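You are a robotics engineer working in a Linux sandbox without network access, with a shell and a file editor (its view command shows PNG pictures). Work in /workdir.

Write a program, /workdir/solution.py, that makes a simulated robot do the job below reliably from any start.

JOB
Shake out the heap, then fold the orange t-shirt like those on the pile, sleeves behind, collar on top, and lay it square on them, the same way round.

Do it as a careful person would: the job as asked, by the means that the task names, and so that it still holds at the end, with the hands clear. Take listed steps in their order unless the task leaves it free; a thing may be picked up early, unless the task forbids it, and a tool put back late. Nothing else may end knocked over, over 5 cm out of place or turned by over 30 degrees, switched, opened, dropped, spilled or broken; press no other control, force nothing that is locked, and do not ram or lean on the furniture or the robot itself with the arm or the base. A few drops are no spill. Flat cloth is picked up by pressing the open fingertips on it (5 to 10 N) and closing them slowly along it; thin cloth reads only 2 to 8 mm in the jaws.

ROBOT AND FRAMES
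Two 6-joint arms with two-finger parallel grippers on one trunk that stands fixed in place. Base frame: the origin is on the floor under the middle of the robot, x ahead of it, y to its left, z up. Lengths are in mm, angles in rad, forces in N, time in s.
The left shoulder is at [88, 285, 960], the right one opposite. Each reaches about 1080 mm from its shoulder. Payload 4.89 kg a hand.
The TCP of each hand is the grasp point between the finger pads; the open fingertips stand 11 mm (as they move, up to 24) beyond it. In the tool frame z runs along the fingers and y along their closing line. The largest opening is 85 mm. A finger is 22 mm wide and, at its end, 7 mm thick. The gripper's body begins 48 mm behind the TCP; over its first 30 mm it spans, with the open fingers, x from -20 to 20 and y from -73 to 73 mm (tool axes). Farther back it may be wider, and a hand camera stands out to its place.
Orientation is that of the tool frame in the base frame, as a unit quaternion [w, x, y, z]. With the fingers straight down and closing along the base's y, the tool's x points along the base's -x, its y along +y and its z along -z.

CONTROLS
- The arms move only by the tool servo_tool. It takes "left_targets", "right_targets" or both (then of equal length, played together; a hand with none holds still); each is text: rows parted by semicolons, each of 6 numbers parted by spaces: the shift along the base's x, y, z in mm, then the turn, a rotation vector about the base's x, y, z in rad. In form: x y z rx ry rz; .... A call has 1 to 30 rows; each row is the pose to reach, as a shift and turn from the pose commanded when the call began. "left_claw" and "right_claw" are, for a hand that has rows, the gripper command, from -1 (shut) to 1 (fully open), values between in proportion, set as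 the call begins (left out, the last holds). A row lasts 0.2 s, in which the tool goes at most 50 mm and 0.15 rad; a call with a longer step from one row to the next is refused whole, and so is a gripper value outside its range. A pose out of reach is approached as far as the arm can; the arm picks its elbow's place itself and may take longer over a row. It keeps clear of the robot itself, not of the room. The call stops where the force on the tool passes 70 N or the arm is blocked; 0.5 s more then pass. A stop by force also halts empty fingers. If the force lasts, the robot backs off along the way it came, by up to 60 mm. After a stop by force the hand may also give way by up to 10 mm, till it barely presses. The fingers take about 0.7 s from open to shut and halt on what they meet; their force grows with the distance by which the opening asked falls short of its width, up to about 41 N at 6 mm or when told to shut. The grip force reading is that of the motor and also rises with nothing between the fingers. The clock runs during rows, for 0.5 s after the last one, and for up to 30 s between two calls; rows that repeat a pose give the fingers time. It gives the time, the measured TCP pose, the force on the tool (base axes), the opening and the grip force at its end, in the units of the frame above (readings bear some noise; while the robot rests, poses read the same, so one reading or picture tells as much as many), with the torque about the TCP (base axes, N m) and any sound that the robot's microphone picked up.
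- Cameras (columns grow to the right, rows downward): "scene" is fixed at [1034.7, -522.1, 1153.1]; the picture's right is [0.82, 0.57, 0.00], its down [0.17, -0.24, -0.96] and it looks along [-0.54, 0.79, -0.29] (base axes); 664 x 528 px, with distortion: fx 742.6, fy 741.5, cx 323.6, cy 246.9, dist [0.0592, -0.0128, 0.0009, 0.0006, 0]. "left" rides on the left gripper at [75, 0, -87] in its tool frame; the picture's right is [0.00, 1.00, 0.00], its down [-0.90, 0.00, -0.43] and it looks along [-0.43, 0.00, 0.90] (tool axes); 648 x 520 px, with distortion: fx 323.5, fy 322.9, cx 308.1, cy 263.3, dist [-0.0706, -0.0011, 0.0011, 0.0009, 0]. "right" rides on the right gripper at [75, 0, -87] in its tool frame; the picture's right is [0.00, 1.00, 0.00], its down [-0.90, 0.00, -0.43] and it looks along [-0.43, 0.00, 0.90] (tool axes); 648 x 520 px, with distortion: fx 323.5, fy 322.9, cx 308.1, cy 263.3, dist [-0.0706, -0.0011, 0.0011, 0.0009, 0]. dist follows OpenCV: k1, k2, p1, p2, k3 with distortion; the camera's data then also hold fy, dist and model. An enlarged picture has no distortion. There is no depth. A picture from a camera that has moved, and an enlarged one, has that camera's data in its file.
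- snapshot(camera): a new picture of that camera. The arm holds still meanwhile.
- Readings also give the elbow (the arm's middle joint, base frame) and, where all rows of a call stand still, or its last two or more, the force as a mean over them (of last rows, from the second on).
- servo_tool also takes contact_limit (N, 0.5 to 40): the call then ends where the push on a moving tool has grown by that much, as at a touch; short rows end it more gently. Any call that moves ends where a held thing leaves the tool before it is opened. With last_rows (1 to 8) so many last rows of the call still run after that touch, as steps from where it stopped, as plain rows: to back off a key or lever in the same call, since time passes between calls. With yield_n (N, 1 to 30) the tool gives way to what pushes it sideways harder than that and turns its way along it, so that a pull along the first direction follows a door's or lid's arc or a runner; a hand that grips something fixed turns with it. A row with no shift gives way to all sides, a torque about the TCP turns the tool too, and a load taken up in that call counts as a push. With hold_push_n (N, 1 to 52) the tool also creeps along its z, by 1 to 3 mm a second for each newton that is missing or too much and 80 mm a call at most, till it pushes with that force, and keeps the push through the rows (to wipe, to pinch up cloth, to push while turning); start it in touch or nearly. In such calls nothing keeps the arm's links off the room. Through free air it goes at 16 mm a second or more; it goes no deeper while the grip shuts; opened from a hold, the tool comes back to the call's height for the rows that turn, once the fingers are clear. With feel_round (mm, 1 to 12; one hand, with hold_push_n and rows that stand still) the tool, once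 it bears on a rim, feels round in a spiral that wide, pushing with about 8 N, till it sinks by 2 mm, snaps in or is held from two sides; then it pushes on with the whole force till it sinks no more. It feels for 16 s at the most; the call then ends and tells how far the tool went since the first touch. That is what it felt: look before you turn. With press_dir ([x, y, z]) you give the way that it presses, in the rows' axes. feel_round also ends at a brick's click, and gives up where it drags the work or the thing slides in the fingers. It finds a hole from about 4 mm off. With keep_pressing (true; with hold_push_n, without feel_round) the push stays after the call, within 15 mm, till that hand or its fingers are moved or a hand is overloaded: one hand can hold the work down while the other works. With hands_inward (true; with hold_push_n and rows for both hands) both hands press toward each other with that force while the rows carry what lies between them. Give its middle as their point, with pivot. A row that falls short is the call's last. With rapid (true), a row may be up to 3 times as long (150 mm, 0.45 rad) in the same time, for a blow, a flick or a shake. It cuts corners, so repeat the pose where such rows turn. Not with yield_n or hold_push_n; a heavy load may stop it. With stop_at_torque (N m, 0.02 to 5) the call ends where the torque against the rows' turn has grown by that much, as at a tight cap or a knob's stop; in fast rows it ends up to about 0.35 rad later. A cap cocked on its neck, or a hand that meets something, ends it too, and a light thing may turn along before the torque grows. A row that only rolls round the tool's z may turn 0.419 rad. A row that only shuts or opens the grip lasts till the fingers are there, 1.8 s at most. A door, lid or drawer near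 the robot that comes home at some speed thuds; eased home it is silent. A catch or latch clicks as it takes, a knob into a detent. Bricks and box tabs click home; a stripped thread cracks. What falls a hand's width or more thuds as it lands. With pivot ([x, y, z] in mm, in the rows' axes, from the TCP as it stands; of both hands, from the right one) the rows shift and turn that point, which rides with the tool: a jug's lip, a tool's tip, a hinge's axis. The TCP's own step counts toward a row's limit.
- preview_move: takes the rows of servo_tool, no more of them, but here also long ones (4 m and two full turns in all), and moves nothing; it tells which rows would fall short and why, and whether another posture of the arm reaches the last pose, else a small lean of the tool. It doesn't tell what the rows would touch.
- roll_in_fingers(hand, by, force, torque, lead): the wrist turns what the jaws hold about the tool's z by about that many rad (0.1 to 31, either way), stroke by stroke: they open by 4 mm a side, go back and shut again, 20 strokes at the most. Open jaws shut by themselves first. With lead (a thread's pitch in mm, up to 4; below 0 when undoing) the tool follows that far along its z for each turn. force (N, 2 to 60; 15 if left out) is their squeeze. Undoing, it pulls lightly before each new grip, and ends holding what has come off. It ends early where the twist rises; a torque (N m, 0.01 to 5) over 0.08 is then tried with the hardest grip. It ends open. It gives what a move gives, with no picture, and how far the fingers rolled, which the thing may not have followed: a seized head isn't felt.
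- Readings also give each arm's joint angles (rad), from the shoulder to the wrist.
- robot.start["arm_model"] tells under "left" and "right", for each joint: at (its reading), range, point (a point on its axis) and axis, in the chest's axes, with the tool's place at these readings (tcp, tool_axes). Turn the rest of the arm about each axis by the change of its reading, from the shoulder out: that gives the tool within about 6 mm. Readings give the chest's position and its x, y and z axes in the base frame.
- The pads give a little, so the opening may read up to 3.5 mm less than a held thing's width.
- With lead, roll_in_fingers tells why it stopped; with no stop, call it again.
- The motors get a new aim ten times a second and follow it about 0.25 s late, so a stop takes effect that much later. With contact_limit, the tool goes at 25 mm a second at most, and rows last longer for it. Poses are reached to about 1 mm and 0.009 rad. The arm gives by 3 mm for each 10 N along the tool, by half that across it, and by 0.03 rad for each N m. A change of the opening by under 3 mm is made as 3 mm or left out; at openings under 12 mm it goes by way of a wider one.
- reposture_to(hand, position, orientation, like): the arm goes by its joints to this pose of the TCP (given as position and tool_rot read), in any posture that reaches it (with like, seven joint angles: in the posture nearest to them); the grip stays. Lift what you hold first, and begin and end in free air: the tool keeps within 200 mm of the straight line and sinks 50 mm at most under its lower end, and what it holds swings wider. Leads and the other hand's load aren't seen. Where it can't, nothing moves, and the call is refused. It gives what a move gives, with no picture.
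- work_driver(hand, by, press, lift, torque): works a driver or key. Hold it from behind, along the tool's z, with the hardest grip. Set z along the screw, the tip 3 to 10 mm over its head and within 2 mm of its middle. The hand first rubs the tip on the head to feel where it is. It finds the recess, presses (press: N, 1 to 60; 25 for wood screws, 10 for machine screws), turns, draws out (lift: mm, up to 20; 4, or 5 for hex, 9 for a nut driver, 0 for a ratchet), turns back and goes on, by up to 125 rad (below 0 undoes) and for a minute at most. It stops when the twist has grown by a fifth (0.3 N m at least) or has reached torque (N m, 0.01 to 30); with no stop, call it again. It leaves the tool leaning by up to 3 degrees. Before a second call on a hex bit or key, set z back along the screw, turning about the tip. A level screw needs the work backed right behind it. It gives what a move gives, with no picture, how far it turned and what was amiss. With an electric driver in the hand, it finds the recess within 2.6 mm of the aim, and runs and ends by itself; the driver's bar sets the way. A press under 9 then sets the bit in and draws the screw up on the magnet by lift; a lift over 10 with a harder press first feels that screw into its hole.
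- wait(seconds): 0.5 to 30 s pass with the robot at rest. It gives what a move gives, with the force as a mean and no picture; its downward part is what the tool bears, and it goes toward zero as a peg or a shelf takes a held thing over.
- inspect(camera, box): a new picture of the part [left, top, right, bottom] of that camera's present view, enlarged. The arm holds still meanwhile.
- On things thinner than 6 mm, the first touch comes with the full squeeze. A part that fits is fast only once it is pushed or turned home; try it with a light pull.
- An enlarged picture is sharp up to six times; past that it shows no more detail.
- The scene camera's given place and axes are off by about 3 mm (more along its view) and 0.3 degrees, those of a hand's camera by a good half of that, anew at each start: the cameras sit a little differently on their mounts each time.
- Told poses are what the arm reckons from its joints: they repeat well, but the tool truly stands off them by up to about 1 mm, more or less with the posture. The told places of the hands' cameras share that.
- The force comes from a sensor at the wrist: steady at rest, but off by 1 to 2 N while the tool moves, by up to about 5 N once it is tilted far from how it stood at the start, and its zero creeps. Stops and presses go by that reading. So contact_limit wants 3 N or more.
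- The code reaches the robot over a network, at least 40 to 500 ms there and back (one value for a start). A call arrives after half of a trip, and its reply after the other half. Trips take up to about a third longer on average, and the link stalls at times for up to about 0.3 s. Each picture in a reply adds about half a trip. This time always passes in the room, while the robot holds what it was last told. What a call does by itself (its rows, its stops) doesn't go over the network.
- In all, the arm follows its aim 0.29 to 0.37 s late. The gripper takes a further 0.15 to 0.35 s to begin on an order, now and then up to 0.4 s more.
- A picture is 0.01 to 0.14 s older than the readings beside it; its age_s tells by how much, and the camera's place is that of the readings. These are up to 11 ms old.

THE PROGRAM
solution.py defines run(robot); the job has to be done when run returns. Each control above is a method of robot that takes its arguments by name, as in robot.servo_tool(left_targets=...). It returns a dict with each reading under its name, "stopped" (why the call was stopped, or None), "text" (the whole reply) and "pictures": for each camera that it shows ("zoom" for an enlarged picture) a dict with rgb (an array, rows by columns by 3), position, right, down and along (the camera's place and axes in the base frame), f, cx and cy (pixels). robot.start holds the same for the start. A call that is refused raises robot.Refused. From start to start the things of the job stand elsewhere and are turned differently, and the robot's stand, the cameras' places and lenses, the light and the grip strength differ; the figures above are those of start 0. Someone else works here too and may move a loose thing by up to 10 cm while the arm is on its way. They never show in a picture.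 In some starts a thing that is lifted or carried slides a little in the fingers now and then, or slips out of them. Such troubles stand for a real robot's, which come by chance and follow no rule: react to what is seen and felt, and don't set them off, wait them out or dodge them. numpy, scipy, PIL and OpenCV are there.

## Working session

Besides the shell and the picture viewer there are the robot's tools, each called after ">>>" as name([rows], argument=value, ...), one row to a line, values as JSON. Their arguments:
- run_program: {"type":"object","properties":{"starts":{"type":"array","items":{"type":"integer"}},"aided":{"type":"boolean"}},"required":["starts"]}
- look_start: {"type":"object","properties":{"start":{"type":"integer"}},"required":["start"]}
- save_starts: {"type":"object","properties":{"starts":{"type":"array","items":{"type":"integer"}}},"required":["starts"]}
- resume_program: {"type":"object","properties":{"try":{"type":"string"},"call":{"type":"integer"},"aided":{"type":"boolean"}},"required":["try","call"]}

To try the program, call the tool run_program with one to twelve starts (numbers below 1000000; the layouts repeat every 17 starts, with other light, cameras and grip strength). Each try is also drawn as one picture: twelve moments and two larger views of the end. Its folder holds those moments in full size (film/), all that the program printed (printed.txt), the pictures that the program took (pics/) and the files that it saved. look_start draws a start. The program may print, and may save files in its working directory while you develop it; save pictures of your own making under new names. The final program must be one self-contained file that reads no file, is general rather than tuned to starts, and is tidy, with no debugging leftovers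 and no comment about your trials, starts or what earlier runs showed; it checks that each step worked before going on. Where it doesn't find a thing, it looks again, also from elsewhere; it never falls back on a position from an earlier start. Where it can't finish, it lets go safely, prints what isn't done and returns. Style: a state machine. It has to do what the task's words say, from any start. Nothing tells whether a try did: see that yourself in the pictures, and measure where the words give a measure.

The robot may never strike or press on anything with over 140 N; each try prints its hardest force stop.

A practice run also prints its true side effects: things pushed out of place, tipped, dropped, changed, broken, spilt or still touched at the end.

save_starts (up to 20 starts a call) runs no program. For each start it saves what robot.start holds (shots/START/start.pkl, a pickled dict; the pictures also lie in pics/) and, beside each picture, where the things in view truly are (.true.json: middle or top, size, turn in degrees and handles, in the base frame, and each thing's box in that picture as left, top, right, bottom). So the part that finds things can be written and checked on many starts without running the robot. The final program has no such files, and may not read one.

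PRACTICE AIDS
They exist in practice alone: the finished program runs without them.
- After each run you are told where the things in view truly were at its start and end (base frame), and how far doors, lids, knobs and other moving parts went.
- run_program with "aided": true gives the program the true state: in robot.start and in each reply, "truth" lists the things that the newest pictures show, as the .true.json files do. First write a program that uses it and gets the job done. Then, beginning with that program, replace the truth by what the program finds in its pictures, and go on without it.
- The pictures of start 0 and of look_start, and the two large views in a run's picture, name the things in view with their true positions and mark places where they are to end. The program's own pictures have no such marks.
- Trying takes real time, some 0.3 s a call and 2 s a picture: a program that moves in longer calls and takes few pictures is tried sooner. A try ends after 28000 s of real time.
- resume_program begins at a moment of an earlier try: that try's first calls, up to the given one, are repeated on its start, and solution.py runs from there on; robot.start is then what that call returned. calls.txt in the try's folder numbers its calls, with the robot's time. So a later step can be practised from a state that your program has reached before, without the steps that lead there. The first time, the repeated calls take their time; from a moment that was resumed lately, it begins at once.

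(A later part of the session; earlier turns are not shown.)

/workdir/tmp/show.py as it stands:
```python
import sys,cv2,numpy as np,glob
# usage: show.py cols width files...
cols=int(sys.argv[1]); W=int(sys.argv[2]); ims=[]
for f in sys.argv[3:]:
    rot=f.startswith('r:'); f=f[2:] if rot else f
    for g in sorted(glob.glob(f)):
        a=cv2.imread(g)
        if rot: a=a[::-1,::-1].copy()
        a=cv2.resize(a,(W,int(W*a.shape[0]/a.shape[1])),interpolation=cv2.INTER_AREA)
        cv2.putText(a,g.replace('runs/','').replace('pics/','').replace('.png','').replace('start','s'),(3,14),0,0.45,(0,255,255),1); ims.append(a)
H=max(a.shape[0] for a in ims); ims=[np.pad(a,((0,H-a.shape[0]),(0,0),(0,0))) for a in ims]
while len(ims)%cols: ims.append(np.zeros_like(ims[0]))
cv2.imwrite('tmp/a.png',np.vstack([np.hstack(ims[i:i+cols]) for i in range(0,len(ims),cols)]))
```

View /workdir/tmp/a.png

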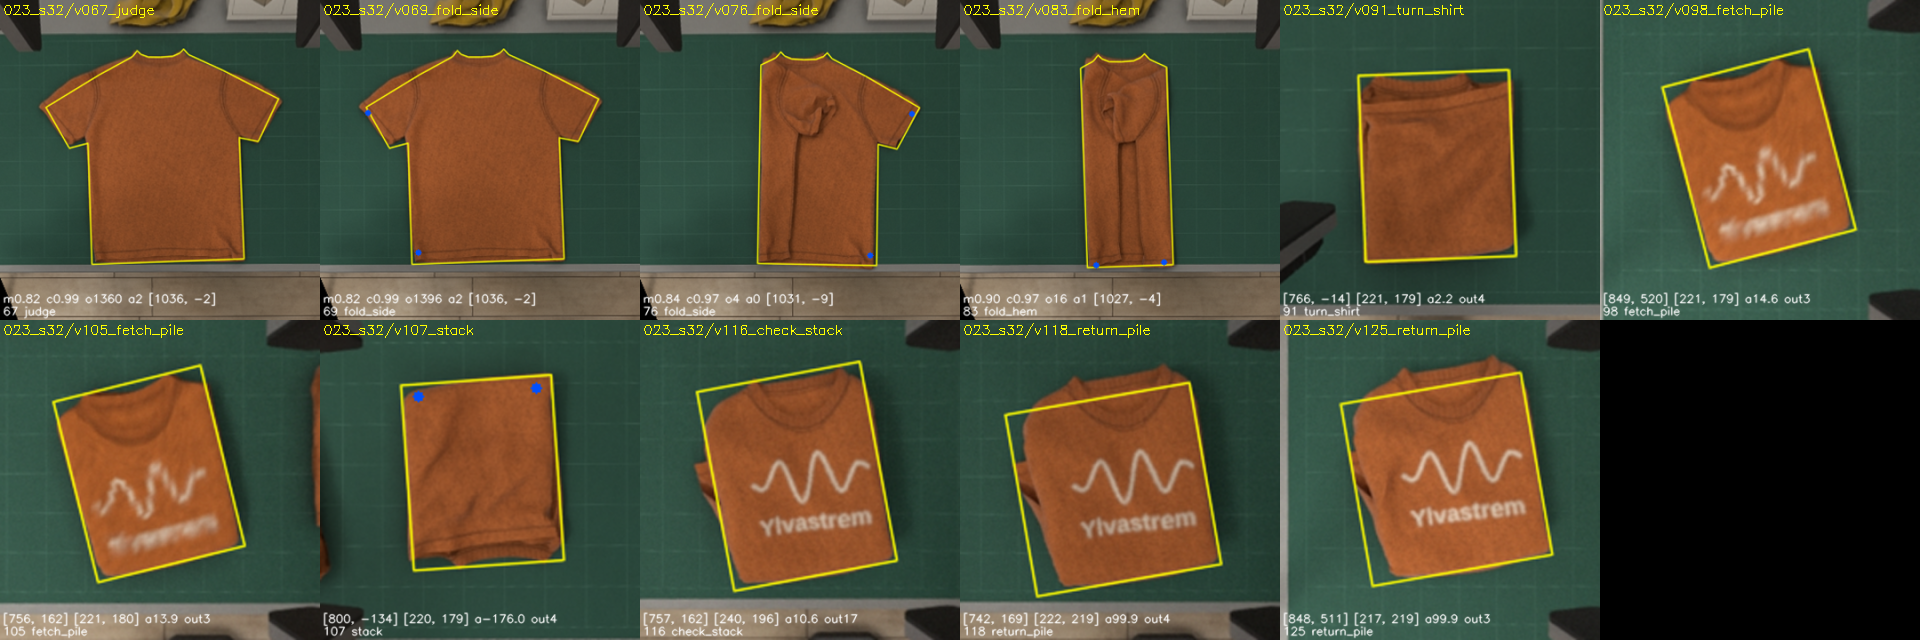

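```bash
cd /workdir && wc -l src/*.py && cat src/a_geometry.py src/b_vision.py
```

```text
  109 src/a_geometry.py
  185 src/b_vision.py
  197 src/c_arms.py
  498 src/d_job.py
   92 src/hook.py
 1081 total
"""Shake out a heaped t-shirt, fold it like those on the pile and lay it on them.

The shirt is shaken and drawn out by two opposite corners, then laid face down by its
sleeves. Both sides are folded onto its back and the hem over them. The pile is slid within
reach of both hands, the folded shirt is turned over onto it, and the stack is slid back.
Class Job holds the states; each one looks first, acts, and names the state that follows.

Lengths are in mm and angles in rad, in the robot's base frame.
"""
import math
from collections import Counter

import cv2
import numpy as np
from scipy.ndimage import gaussian_filter1d
from scipy.spatial import cKDTree
from scipy.spatial.transform import Rotation

HANDS = ("left", "right")
OTHER = {"left": "right", "right": "left"}
SIDE = {"left": 1, "right": -1}


class Trouble(Exception):
    """A step did not work; the job goes on from what is seen and felt next."""


class Missed(Trouble):
    """A step failed before it changed anything, so it can simply be done again."""


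class GiveUp(Exception):
    """The job cannot be finished."""


# ---------------------------------------------------------------- plane geometry

def norm(v):
    return float(np.linalg.norm(v))


def unit(v):
    return np.asarray(v, float) / max(norm(v), 1e-9)


def wrap(a):
    return (a + np.pi) % (2 * np.pi) - np.pi


def heading(a):
    return np.array([math.cos(a), math.sin(a)])


def angle_of(v):
    return math.atan2(v[1], v[0])


def perp(v):
    return np.array([-v[1], v[0]])


def turning(a):
    return np.column_stack([heading(a), perp(heading(a))])


def distances(points, point):
    return np.linalg.norm(points - point, axis=1)


def resample(polygon, step=5.0, smooth=1.2):
    """Evenly spaced points round a polygon, and their outward normals."""
    p = np.array(polygon, float)
    if cv2.contourArea(p.astype(np.float32), oriented=True) < 0:
        p = p[::-1]
    p = np.vstack([p, p[:1]])
    run = np.r_[0, np.cumsum(np.linalg.norm(np.diff(p, axis=0), axis=1))]
    at = np.linspace(0, run[-1], int(run[-1] / step), endpoint=False)
    points = np.c_[np.interp(at, run, p[:, 0]), np.interp(at, run, p[:, 1])]
    along = gaussian_filter1d(points, smooth, axis=0, order=1, mode="wrap")
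    along /= np.maximum(np.linalg.norm(along, axis=1, keepdims=True), 1e-9)
    return points, np.c_[along[:, 1], -along[:, 0]]


def centroid(polygon):
    m = cv2.moments(polygon.astype(np.float32))
    return np.array([m["m10"], m["m01"]]) / m["m00"]


def depth_in(polygon, point):
    """How far a point lies inside a polygon; negative outside."""
    return cv2.pointPolygonTest(polygon.astype(np.float32), (float(point[0]), float(point[1])), True)


class Frame:
    """Axes on the table: the first points ahead, the second to the left of it."""

    def __init__(self, origin, angle):
        self.origin = np.array(origin, float)
        self.angle = float(wrap(angle))
        self.ahead = heading(angle)
        self.left = perp(self.ahead)

    def xy(self, own):
        return np.asarray(own, float) @ turning(self.angle).T + self.origin

    def own(self, xy):
        return (np.asarray(xy, float) - self.origin) @ turning(self.angle)


# ---------------------------------------------------------------- pictures

CELL = 2.0
GRID_CORNER = np.array([200.0, -750.0])
GRID_SIZE = (540, 850)


def to_cells(xy):
    return ((np.asarray(xy, float) - GRID_CORNER) / CELL)[..., ::-1]


def to_xy(cells):
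    return np.asarray(cells, float)[..., ::-1] * CELL + GRID_CORNER


def disk(radius):
    n = 2 * round(radius / CELL) + 1
    return cv2.getStructuringElement(cv2.MORPH_ELLIPSE, (n, n))


def filled(polygon, grow=0):
    """Mask of a polygon on the grid, grown or (below 0) shrunk."""
    mask = np.zeros(GRID_SIZE, np.uint8)
    cv2.fillPoly(mask, [np.round(to_cells(polygon) * 8).astype(np.int32)], 1, shift=3)
    return (cv2.dilate if grow > 0 else cv2.erode)(mask, disk(abs(grow))) > 0


def outlines(mask, least=4000):
    """Outlines of the patches of a mask, the largest first."""
    found, _ = cv2.findContours(mask.astype(np.uint8), cv2.RETR_EXTERNAL, cv2.CHAIN_APPROX_NONE)
    found = sorted(found, key=cv2.contourArea, reverse=True)
    return [to_xy(c[:, 0]) for c in found if cv2.contourArea(c) * CELL ** 2 > least]


def project(picture, points):
    """Pixel columns and rows of points in the base frame."""
    axes = np.array([picture["right"], picture["down"], picture["along"]], float)
    q = (points - np.array(picture["position"], float)) @ axes.T
    x, y = (q[..., i] / np.maximum(q[..., 2], 1e-3) for i in (0, 1))
    k1, k2, p1, p2, k3 = picture.get("dist", np.zeros(5))
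    r2 = np.minimum(x * x + y * y, 3.0)
    k = 1 + r2 * (k1 + r2 * (k2 + r2 * k3))
    u = x * k + 2 * p1 * x * y + p2 * (r2 + 2 * x * x)
    v = y * k + p1 * (r2 + 2 * y * y) + 2 * p2 * x * y
    return u * picture["f"] + picture["cx"], v * picture.get("fy", picture["f"]) + picture["cy"]


class Plan:
    """A picture redrawn on the level plane at a height, with masks of what it shows."""

    def __init__(self, picture, height):
        x, y = (GRID_CORNER[i] + CELL * np.arange(GRID_SIZE[i]) for i in (0, 1))
        grid = np.stack(np.meshgrid(x, y, [height], indexing="ij"), -1)[:, :, 0]
        u, v = (a.astype(np.float32) for a in project(picture, grid))
        rows, columns = picture["rgb"].shape[:2]
        self.seen = (u > 0) & (u < columns - 1) & (v > 0) & (v < rows - 1)
        self.rgb = cv2.remap(picture["rgb"], u, v, cv2.INTER_LINEAR)
        r, g, b = cv2.split(cv2.GaussianBlur(self.rgb, (3, 3), 0).astype(np.float32) + 4)
        green = (g > 1.25 * r) & (g > 0.95 * b) & (g > 25)
        self.mat = cv2.morphologyEx(green.astype(np.uint8), cv2.MORPH_OPEN, disk(6)) > 0
        orange = (r > 1.6 * g) & (g > 1.12 * b) & (r > 45)
        orange = cv2.morphologyEx(orange.astype(np.uint8), cv2.MORPH_OPEN, disk(2))
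        orange |= cv2.dilate(orange, disk(4)) & (r > 1.3 * g)
        self.cloth = cv2.morphologyEx(orange, cv2.MORPH_CLOSE, disk(4)) > 0

    def outline_at(self, point, without=None):
        """The outline of the cloth at or nearest to a point, or None."""
        cloth = self.cloth if without is None else self.cloth & ~without
        return max(outlines(cloth), key=lambda o: depth_in(o, point), default=None)

    def printed(self, polygon):
        """The places within a polygon that show the pale print."""
        inside = filled(polygon, -8) & self.seen
        if not inside.any():
            return np.zeros((0, 2))
        _, saturation, value = cv2.split(cv2.cvtColor(self.rgb, cv2.COLOR_RGB2HSV))
        pale = (saturation < 0.6 * np.median(saturation[inside])) & (value >= np.median(value[inside]))
        return to_xy(np.argwhere(inside & pale)[:, ::-1])

    def shows_print(self, polygon):
        return len(self.printed(polygon)) * CELL ** 2 > 700


# ---------------------------------------------------------------- the shirt's shape

# Half the cut of the shirt, from the neck to the hem. Ahead is toward the collar.
CUT = np.array([(-15, 0), (-14, 25), (-8, 40), (0, 48), (-12, 58), (-47, 128),
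                (-110, 240), (-196, 195), (-187, 156), (-437, 157)], float)
SHOULDER_LINE, SLEEVE_TIP, CUFF_END, HEM_CORNER = CUT[4:7], CUT[6], CUT[7], CUT[9]
SHIRT_LENGTH = -HEM_CORNER[0]


def on_shoulder_line(across):
    return np.array([np.interp(abs(across), SHOULDER_LINE[:, 1], SHOULDER_LINE[:, 0]), across])


class Pattern:
    """The shirt's outline, flat or folded. folds: side (1, -1) -> half width on that side."""

    def __init__(self, folds=(), length=SHIRT_LENGTH):
        def half(side):
            if side not in folds:
                return CUT * [1, side]
            return np.vstack([CUT[:5], on_shoulder_line(folds[side]), (-length, folds[side])]) * [1, side]
        self.polygon = np.vstack([half(1), half(-1)[:0:-1]])
        self.points, self.normals = resample(self.polygon)


class Fit(Frame):
    """A pattern drawn onto a seen outline from a first guess, and how well the two agree."""

    def __init__(self, pattern, outline, guess):
        super().__init__(guess.origin, guess.angle)
        self.pattern, self.outline = pattern, outline
        points, normals = resample(outline)
        tree = cKDTree(np.c_[pattern.points, 25 * pattern.normals])
        for gate in (25, 18, 12, 10, 8, 8):
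            p, n = self.own(points), normals @ turning(self.angle)
            nearest = tree.query(np.c_[p, 25 * n])[1]
            q, m = pattern.points[nearest], pattern.normals[nearest]
            good = (distances(p, q) < gate) & (np.sum(n * m, axis=1) > 0.8)
            if good.sum() < 8:
                break
            p, q, m = p[good], q[good], m[good]
            middle = q.mean(axis=0)
            arm = (q - middle) / 100
            rows = np.c_[m, arm[:, 0] * m[:, 1] - arm[:, 1] * m[:, 0]]
            step = np.linalg.solve(rows.T @ rows + 0.5 * np.eye(3), rows.T @ np.sum((p - q) * m, axis=1))
            angle = self.angle + step[2] / 100
            super().__init__(self.xy(middle + step[:2]) - turning(angle) @ middle, angle)
        self.polygon = self.xy(pattern.polygon)
        drawn = np.c_[self.xy(pattern.points), 15 * pattern.normals @ turning(self.angle).T]
        self.gaps = cKDTree(np.c_[points, 15 * normals]).query(drawn)[0]
        seen, shape = filled(outline), filled(self.polygon)
        self.match = float(np.mean(np.exp(-(self.gaps / 12) ** 2)))
        self.cover = np.sum(seen & shape) / max(shape.sum(), 1)
        self.outside = np.sum(seen & ~filled(self.polygon, 8)) * CELL ** 2

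    def agrees_at(self, own, radius=45):
        """The share of the pattern's edge near a point that the outline follows."""
        return float(np.mean(self.gaps[distances(self.pattern.points, own) < radius] < 14))

    def edge_near(self, own, inset):
        """The point just inside the outline nearest to a point of the pattern, and the normal there."""
        points, normals = resample(self.outline, 4.0, 3.5)
        i = np.argmin(distances(points, self.xy(own)))
        return points[i] - inset * normals[i], normals[i]


def find_pattern(pattern, outline):
    """The best fit of a pattern to an outline that may show only a part of it."""
    points, normals = (a[::2] for a in resample(outline))
    seen, own = (np.arctan2(n[:, 1], n[:, 0]) for n in (normals, pattern.normals))
    middle, own_middle = points.mean(axis=0), pattern.points.mean(axis=0)
    guesses = []
    for angle in np.arange(0, 2 * np.pi, np.pi / 30):
        i, j = np.nonzero(np.abs(wrap(seen[:, None] - own[None] - angle)) < 0.25)
        shifts = points[i] - (pattern.points[j] - own_middle) @ turning(angle).T - middle
        votes = np.histogram2d(*shifts.T, bins=60, range=[[-240, 240]] * 2)[0]
        votes = cv2.GaussianBlur(votes, (0, 0), 0.9)
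        shift = np.array(np.unravel_index(votes.argmax(), votes.shape)) * 8 - 236
        guesses.append((votes.max(), Frame(middle + shift - turning(angle) @ own_middle, angle)))
    guesses.sort(key=lambda guess: -guess[0])
    fits = [Fit(pattern, outline, guess) for _, guess in guesses[:20]]
    return max(fits, key=lambda fit: fit.match + fit.cover - fit.outside / 90000)


class Box(Frame):
    """The rectangle of a folded shirt, from its outline. Ahead is toward the collar."""

    def __init__(self, outline, angle):
        points, normals = resample(outline, 3.0, 3.0)
        for gate in (0.45, 0.25, 0.2):
            off = wrap(4 * (np.arctan2(normals[:, 1], normals[:, 0]) - angle)) / 4
            angle += np.mean(off[np.abs(off) < gate])
        p, n = points @ turning(angle), normals @ turning(angle)
        low = np.array([np.median(p[n[:, 0] < -0.85, 0]), np.median(p[n[:, 1] < -0.85, 1])])
        high = np.array([p[:, 0].max(), np.median(p[n[:, 1] > 0.85, 1])])
        super().__init__(turning(angle) @ (low + high) / 2, angle)
        self.size = high - low
        self.length, self.width = self.size
        self.polygon = self.xy(np.array([(1, 1), (1, -1), (-1, -1), (-1, 1)]) * self.size / 2)
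        self.sticks_out = float(np.max(np.abs(self.own(points)) - self.size / 2))
```

```bash
cd /workdir && cat src/c_arms.py src/hook.py tmp/mk.sh tmp/rep.sh
```

```text
# ---------------------------------------------------------------- the arms

# A pose is [x, y, z, yaw, lean_x, lean_y]. With yaw and lean zero the fingers point down and
# close along y; lean is the way the fingertips swing out, its length the angle from the plumb.
ARM_BASE = {"left": np.array([60.0, 420.0, 960.0]), "right": np.array([60.0, -420.0, 960.0])}
FINGERS_DOWN = Rotation.from_quat([0, 1, 0, 0])
CAMERA_IN_TOOL = np.array([75.0, 0.0, -87.0])
OPEN, SHUT = 85.0, 0.0


def pose(xy, z, yaw=0.0, lean=(0.0, 0.0)):
    return np.array([xy[0], xy[1], z, yaw, lean[0], lean[1]], float)


def shifted(q, xy=(0.0, 0.0), dz=0.0):
    return q + pose(xy, dz)


def rotation(q):
    return Rotation.from_rotvec([q[5], -q[4], 0]) * Rotation.from_rotvec([0, 0, q[3]]) * FINGERS_DOWN


def finger_length(opening):
    """How far the fingertips stand beyond the TCP."""
    return math.sqrt(57 ** 2 - (opening / 2 - 6) ** 2) - 33


def behind(tips, opening=SHUT, gap=0.0):
    """The TCP pose that puts the fingertips at a pose, or a gap short of it."""
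    return tips - np.r_[rotation(tips).apply([0, 0, finger_length(opening) + gap]), 0, 0, 0]


def outward(hand, xy):
    return unit(np.asarray(xy[:2]) - ARM_BASE[hand][:2])


def spare_reach(hand, q):
    """How much farther the upper arm and forearm could stretch at a TCP pose."""
    tool = rotation(q).apply([0, 0, 1])
    wrist = q[:3] - 242 * tool - ARM_BASE[hand]
    if norm(wrist[:2]) < 200:
        return -1.0
    plane = heading(angle_of(wrist) + SIDE[hand] * math.asin(134 / norm(wrist[:2])))
    joint = wrist - 100 * unit(np.cross(tool, [*perp(plane), 0]))
    return 817 - math.hypot(joint[:2] @ plane, joint[2])


def within_reach(hand, q):
    """A TCP pose, leaned outward as far as the reach needs."""
    for lean in np.arange(0, 1.6, 0.02):
        leaned = q + pose((0, 0), 0, 0, lean * outward(hand, q))
        if spare_reach(hand, leaned) > 4:
            return leaned
    raise Trouble(f"a place is out of the {hand} hand's reach")


def pinch_pose(hand, xy, z, closing, near_yaw=None):
    """A fingertip pose that closes about along a line and leans only square to it, or None."""
    bearing = angle_of(outward(hand, xy))
    near_yaw = bearing if near_yaw is None else near_yaw
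    wanted = near_yaw + wrap(2 * (angle_of(closing) - np.pi / 2 - near_yaw)) / 2
    for give in np.linspace(0, 1, 6):
        yaw = wanted + give * wrap(2 * (bearing - wanted)) / 2
        way = heading(yaw) * np.sign(math.cos(yaw - bearing))
        for lean in np.arange(0, 0.25 + 0.4 * give, 0.02):
            tips = pose(xy, z, yaw, lean * way)
            if spare_reach(hand, behind(tips, 30)) > 8:
                return tips
    return None


def together(*stages):
    """Turn a series of {hand: pose} into {hand: series of poses}."""
    return {hand: [stage[hand] for stage in stages] for hand in stages[0]}


class Arms:
    """Moves both hands through poses and keeps track of which of them hold cloth."""

    def __init__(self, robot):
        self.robot = robot
        self.reading = robot.start
        self.holding = []

    def position(self, hand):
        return np.array(self.reading[hand + "_position"], float)

    def orientation(self, hand):
        return Rotation.from_quat(np.roll(self.reading[hand + "_tool_rot"], -1))

    def at(self, hand):
        """The hand's pose; the joints tell which whole turn of the yaw it is in."""
        turned = self.orientation(hand)
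        tool = turned.apply([0, 0, 1])
        lean = unit(tool[:2]) * math.acos(np.clip(-tool[2], -1, 1))
        yaw = angle_of((Rotation.from_rotvec([-lean[1], lean[0], 0]) * turned).apply([-1, 0, 0]))
        joints = self.reading[hand + "_joint angles"]
        rough = SIDE[hand] * (joints[6] - joints[0])
        return np.r_[self.position(hand), rough + wrap(yaw - rough), lean]

    def play(self, paths, opening=None, **options):
        """Send rows of poses. Returns whether a touch that was asked for ended them."""
        for first in range(0, max(map(len, paths.values())), 30):
            call = dict(options)
            for hand, path in paths.items():
                start, back = self.position(hand), self.orientation(hand).inv()
                rows = [np.r_[q[:3] - start, (rotation(q) * back).as_rotvec()] for q in path[first:first + 30]]
                call[hand + "_targets"] = ";".join(" ".join(f"{v:.4f}" for v in row) for row in rows)
                if opening is not None and hand not in self.holding:
                    call[hand + "_claw"] = 2 * opening / OPEN - 1
            try:
                self.reading = self.robot.servo_tool(**call)
            except self.robot.Refused as refusal:
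                raise Trouble(f"a move was refused: {refusal}") from refusal
            self.check_hold()
            stopped = self.reading["stopped"]
            if stopped and "contact_limit" in options and "blocked" not in stopped:
                return True
            if stopped:
                raise Trouble(stopped)
            if "hold_push_n" not in options:
                for hand, path in paths.items():
                    if norm(self.position(hand) - path[first:first + 30][-1][:3]) > 15:
                        raise Trouble(f"the {hand} hand fell short of its pose")
        return False

    def go(self, goals, step=45.0, rest=0, **options):
        """Move in straight lines through {hand: pose or list of poses}, the hands in step."""
        stops = {hand: [self.at(hand)] + [within_reach(hand, q) for q in np.atleast_2d(goal)]
                 for hand, goal in goals.items()}
        paths = {hand: [] for hand in goals}
        for k in range(1, max(map(len, stops.values()))):
            legs = {hand: (q[min(k - 1, len(q) - 1)], q[min(k, len(q) - 1)]) for hand, q in stops.items()}
            count = max(max(norm((b - a)[:3]) / step, math.hypot(abs(b[3] - a[3]), norm((b - a)[4:])) / 0.12)
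                        for a, b in legs.values())
            for hand, (a, b) in legs.items():
                paths[hand] += list(np.linspace(a, b, max(math.ceil(count), 1) + 1)[1:])
        return self.play({hand: path + path[-1:] * rest for hand, path in paths.items()}, **options)

    def stay(self, hands, rows, **options):
        self.play({hand: [self.at(hand)] * rows for hand in hands}, **options)

    def gripping(self, hand):
        return 0.6 < self.reading[hand + "_grip_width"] < 25

    def check_hold(self):
        held, self.holding = self.holding, [hand for hand in self.holding if self.gripping(hand)]
        if held != self.holding:
            raise Trouble("the shirt slipped out of the fingers")

    def pinch(self, tips, opening, above=70):
        """Press the open fingertips on the cloth at {hand: pose} and close them along it."""
        self.go({hand: [shifted(behind(q, opening), dz=above), behind(q, opening, 8)] for hand, q in tips.items()},
                opening=opening)
        self.stay(tips, 3, hold_push_n=7)
        self.stay(tips, 1, hold_push_n=7, opening=SHUT)
        if not all(self.gripping(hand) for hand in tips):
            self.let_go(tips)
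            raise Missed("the fingers closed on nothing")
        self.holding += list(tips)

    def let_go(self, hands, opening=40, sweep=(0.0, 0.0), rise=0.0):
        """Open the fingers, draw them off the cloth along sweep and rise, and lift them."""
        self.holding = [hand for hand in self.holding if hand not in hands]
        here = {hand: self.at(hand) for hand in hands}
        self.go({hand: [q] * 3 + [shifted(q, sweep, rise), shifted(q, sweep, 70)] for hand, q in here.items()},
                step=30, opening=opening)

    def shake(self, drop):
        here = {hand: self.at(hand) for hand in self.holding}
        self.play({hand: ([shifted(q, dz=-drop)] * 2 + [q] * 2) * 2 for hand, q in here.items()}, rapid=True)

    def touch(self, hand, tips, margin):
        """Lower the open fingers onto a surface within a margin of a pose. Returns its height."""
        start = shifted(behind(tips, OPEN), dz=margin)
        self.go({hand: [shifted(start, dz=50), start]}, opening=OPEN)
        if not self.go({hand: shifted(start, dz=-2 * margin)}, contact_limit=3):
            self.lift(hand)
            raise Missed("the fingers found nothing to touch")
        return self.position(hand)[2] - start[2] + margin + tips[2]

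    def slide(self, hand, push, shift, turn=0.0):
        """Press on what the fingers touch and take it along."""
        pressing = {"hold_push_n": push, "press_dir": [0, 0, -1]}
        self.stay([hand], 3, **pressing)
        self.go({hand: self.at(hand) + pose(shift, 0, turn)}, step=20, **pressing)
        self.lift(hand)

    def lift(self, hand):
        self.go({hand: shifted(self.at(hand), dz=70)})

    def picture(self, hand, box=None):
        if box is None:
            return self.robot.snapshot(camera=hand)["pictures"][hand]
        return self.robot.inspect(camera=hand, box=box)["pictures"]["zoom"]




# ================= development hook =================
import time as _time, pickle as _pickle, os as _os, traceback as _tb
_LOG=[]; _N=[0]; _T0=_time.time(); _PLAN=[None]; _DRAW=[]; _STATE=['']; _K=[0]
def log(*a):
    if not _LOG: _LOG.append(open('log.txt','w'))
    __import__('builtins').print(*a,file=_LOG[0],flush=True)
def print(*a): log('PRINT',*a)
def I(v): return np.round(v).astype(int).tolist()
def _flush():
    p=_PLAN[0]; _PLAN[0]=None
    if p is None or p.state=='survey' and not _DRAW: _DRAW.clear(); return
    im=p.rgb.copy(); txt=[]
    for kind,d in _DRAW:
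        if kind=='poly': cv2.polylines(im,[np.round(to_cells(d)*8).astype(np.int32)],True,(255,255,0),1,cv2.LINE_AA,3)
        elif kind=='pt': cv2.circle(im,tuple(int(v) for v in to_cells(d[:2])),3,(0,80,255),-1)
        else: txt.append(d)
    c,r=p.focus
    c0,r0=np.maximum(to_cells(np.array(c)-r).astype(int),0); n=int(r)
    im=im[r0:r0+n,c0:c0+n][::-1,::-1]; im=cv2.resize(im,(360,360),interpolation=cv2.INTER_CUBIC)
    for k,t in enumerate([f'{p.n} {p.state}']+txt[-2:]): cv2.putText(im,t,(3,354-14*k),0,0.42,(255,255,255),1,cv2.LINE_AA)
    _K[0]+=1; cv2.imwrite('v%03d_%s.png'%(p.n,p.state),im[:,:,::-1]); _DRAW.clear()
_plan_init=Plan.__init__
def _pi(self,picture,height):
    _plan_init(self,picture,height); _flush(); self.n=_N[0]; self.state=_STATE[0]; c=picture['position']
    self.focus=((c[0]+255,c[1]+20),330) if 'dist' not in picture or not np.any(picture['dist']) else (((800,c[1]),400) if self.state=='survey' else (c[:2],190))
    _PLAN[0]=self
Plan.__init__=_pi
_inside=[0]; _fp=find_pattern
def _note(f):
    t='m%.2f c%.2f o%d a%d %s'%(f.match,f.cover,f.outside,math.degrees(f.angle),I(f.origin)); log('   fit',t); _DRAW.extend([('poly',f.polygon),('txt',t)])
def find_pattern(*a):
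    _inside[0]=1; f=_fp(*a); _inside[0]=0; _note(f); return f
_fit_init=Fit.__init__
def _fi(self,*a):
    _fit_init(self,*a)
    if not _inside[0]: _note(self)
Fit.__init__=_fi
_box_init=Box.__init__
def _bi(self,*a):
    _box_init(self,*a); t='%s %s a%.1f out%d'%(I(self.origin),I(self.size),math.degrees(self.angle),self.sticks_out); log('   box',t)
    _DRAW[:]=[('poly',self.polygon),('txt',t)]
Box.__init__=_bi
_pinch=Arms.pinch
def _p(self,tips,*a,**k):
    _DRAW.extend(('pt',q) for q in tips.values()); _flush(); return _pinch(self,tips,*a,**k)
Arms.pinch=_p
class _Spy:
    def __init__(s,r): s.r=r; s.start=r.start; s.Refused=r.Refused; s.arms=None
    def __getattr__(s,name):
        def call(**kw):
            r=getattr(s.r,name)(**kw); _N[0]+=1
            if 'left_position' in r and s.arms:
                s.arms.reading=r; a=s.arms
                log(_N[0],'r%.0f t%.0f'%(_time.time()-_T0,r['time_s']),(r.get('stopped') or '')[17:80],
                    *['%s%s y%.2f l%.2f F%s w%s'%(h[0].upper(),I(a.position(h)),a.at(h)[3],norm(a.at(h)[4:]),I(r[h+'_contact_force']),r[h+'_grip_width']) for h in HANDS if h+'_targets' in kw])
                extra=[l for l in r['text'].split('\n') if l and not l.startswith(('left','right','chest','time_s','stopped'))]
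                if extra: log('   text',' | '.join(extra)[:300])
            elif r.get('truth'):
                for t in r['truth']:
                    if 'orange' in t['name']: log('   truth',{k:(I(t[k]) if k!='lies_open' else t[k]) for k in t if k in('centre','yaw','top_z','own_corners','neck','lies_open')})
            return r
        return call
def _pack(v):
    if isinstance(v,(Frame,Pattern)): return {'__c':type(v).__name__,**{k:_pack(x) for k,x in v.__dict__.items()}}
    return v
def _unpack(v):
    if isinstance(v,dict) and '__c' in v:
        o=object.__new__(globals()[v['__c']]); o.__dict__.update({k:_unpack(x) for k,x in v.items() if k!='__c'}); return o
    return v
_attempt=Job.attempt
def _a(self,state):
    n=state.__name__; log('== %s (after call %d)'%(n,_N[0]),'table %.1f top %.1f'%(self.table,self.pile_top),self.folds or '')
    _pickle.dump((n,self.arms.holding,{k:_pack(v) for k,v in self.__dict__.items() if k!='arms'}),open('state_%d_%s.pkl'%(_N[0],n),'wb'))
    if self.visits[n]>STOP.get(n,99) or self.arms.reading['time_s']>LIMIT: _flush(); raise SystemError('stop at '+n)
    _STATE[0]=n
    return _attempt(self,state)
Job.attempt=_a
STOP={}; LIMIT=1e9; RESUME=None; EXTRA=None
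def run(robot):
    spy=_Spy(robot); job=Job(spy); spy.arms=job.arms; state=None
    try:
        if RESUME:
            n,job.arms.holding,d=_pickle.load(open(RESUME,'rb')); job.__dict__.update({k:_unpack(v) for k,v in d.items()})
            _N[0]=int(_os.path.basename(RESUME).split('_')[1]); job.visits[n]-=1; state=getattr(job,n)
            if 'left_position' not in robot.start: job.arms.reading=spy.wait(seconds=0.5)
        if EXTRA: state=EXTRA(job,state)
        if state or not EXTRA: job.run(state)
    except SystemError as e: log(e)
    except Exception: log(_tb.format_exc()); __import__('builtins').print('CRASH')
    _flush()
#!/bin/bash
# mk.sh 'python settings' | mk.sh final
cd /workdir; cat src/a_geometry.py src/b_vision.py src/c_arms.py src/d_job.py > solution.py
if [ "$1" != final ]; then cat src/hook.py >> solution.py; [ -n "$2" ] && cat $2 >> solution.py; echo "$1" >> solution.py; fi
python3 -c "import solution"
#!/bin/bash
# rep.sh run-glob [lines]
cd /workdir; date; for d in runs/$1; do echo "#### $d"; sed 's/(.* hand): the force on the tool changed by as much as was a[s]*/TOUCH/' $d/log.txt | grep -v "${3:-^zzz}" | cut -c1-170 | tail -${2:-100}; done
python3 tmp/show.py 6 320 "runs/$1/v*.png"
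```

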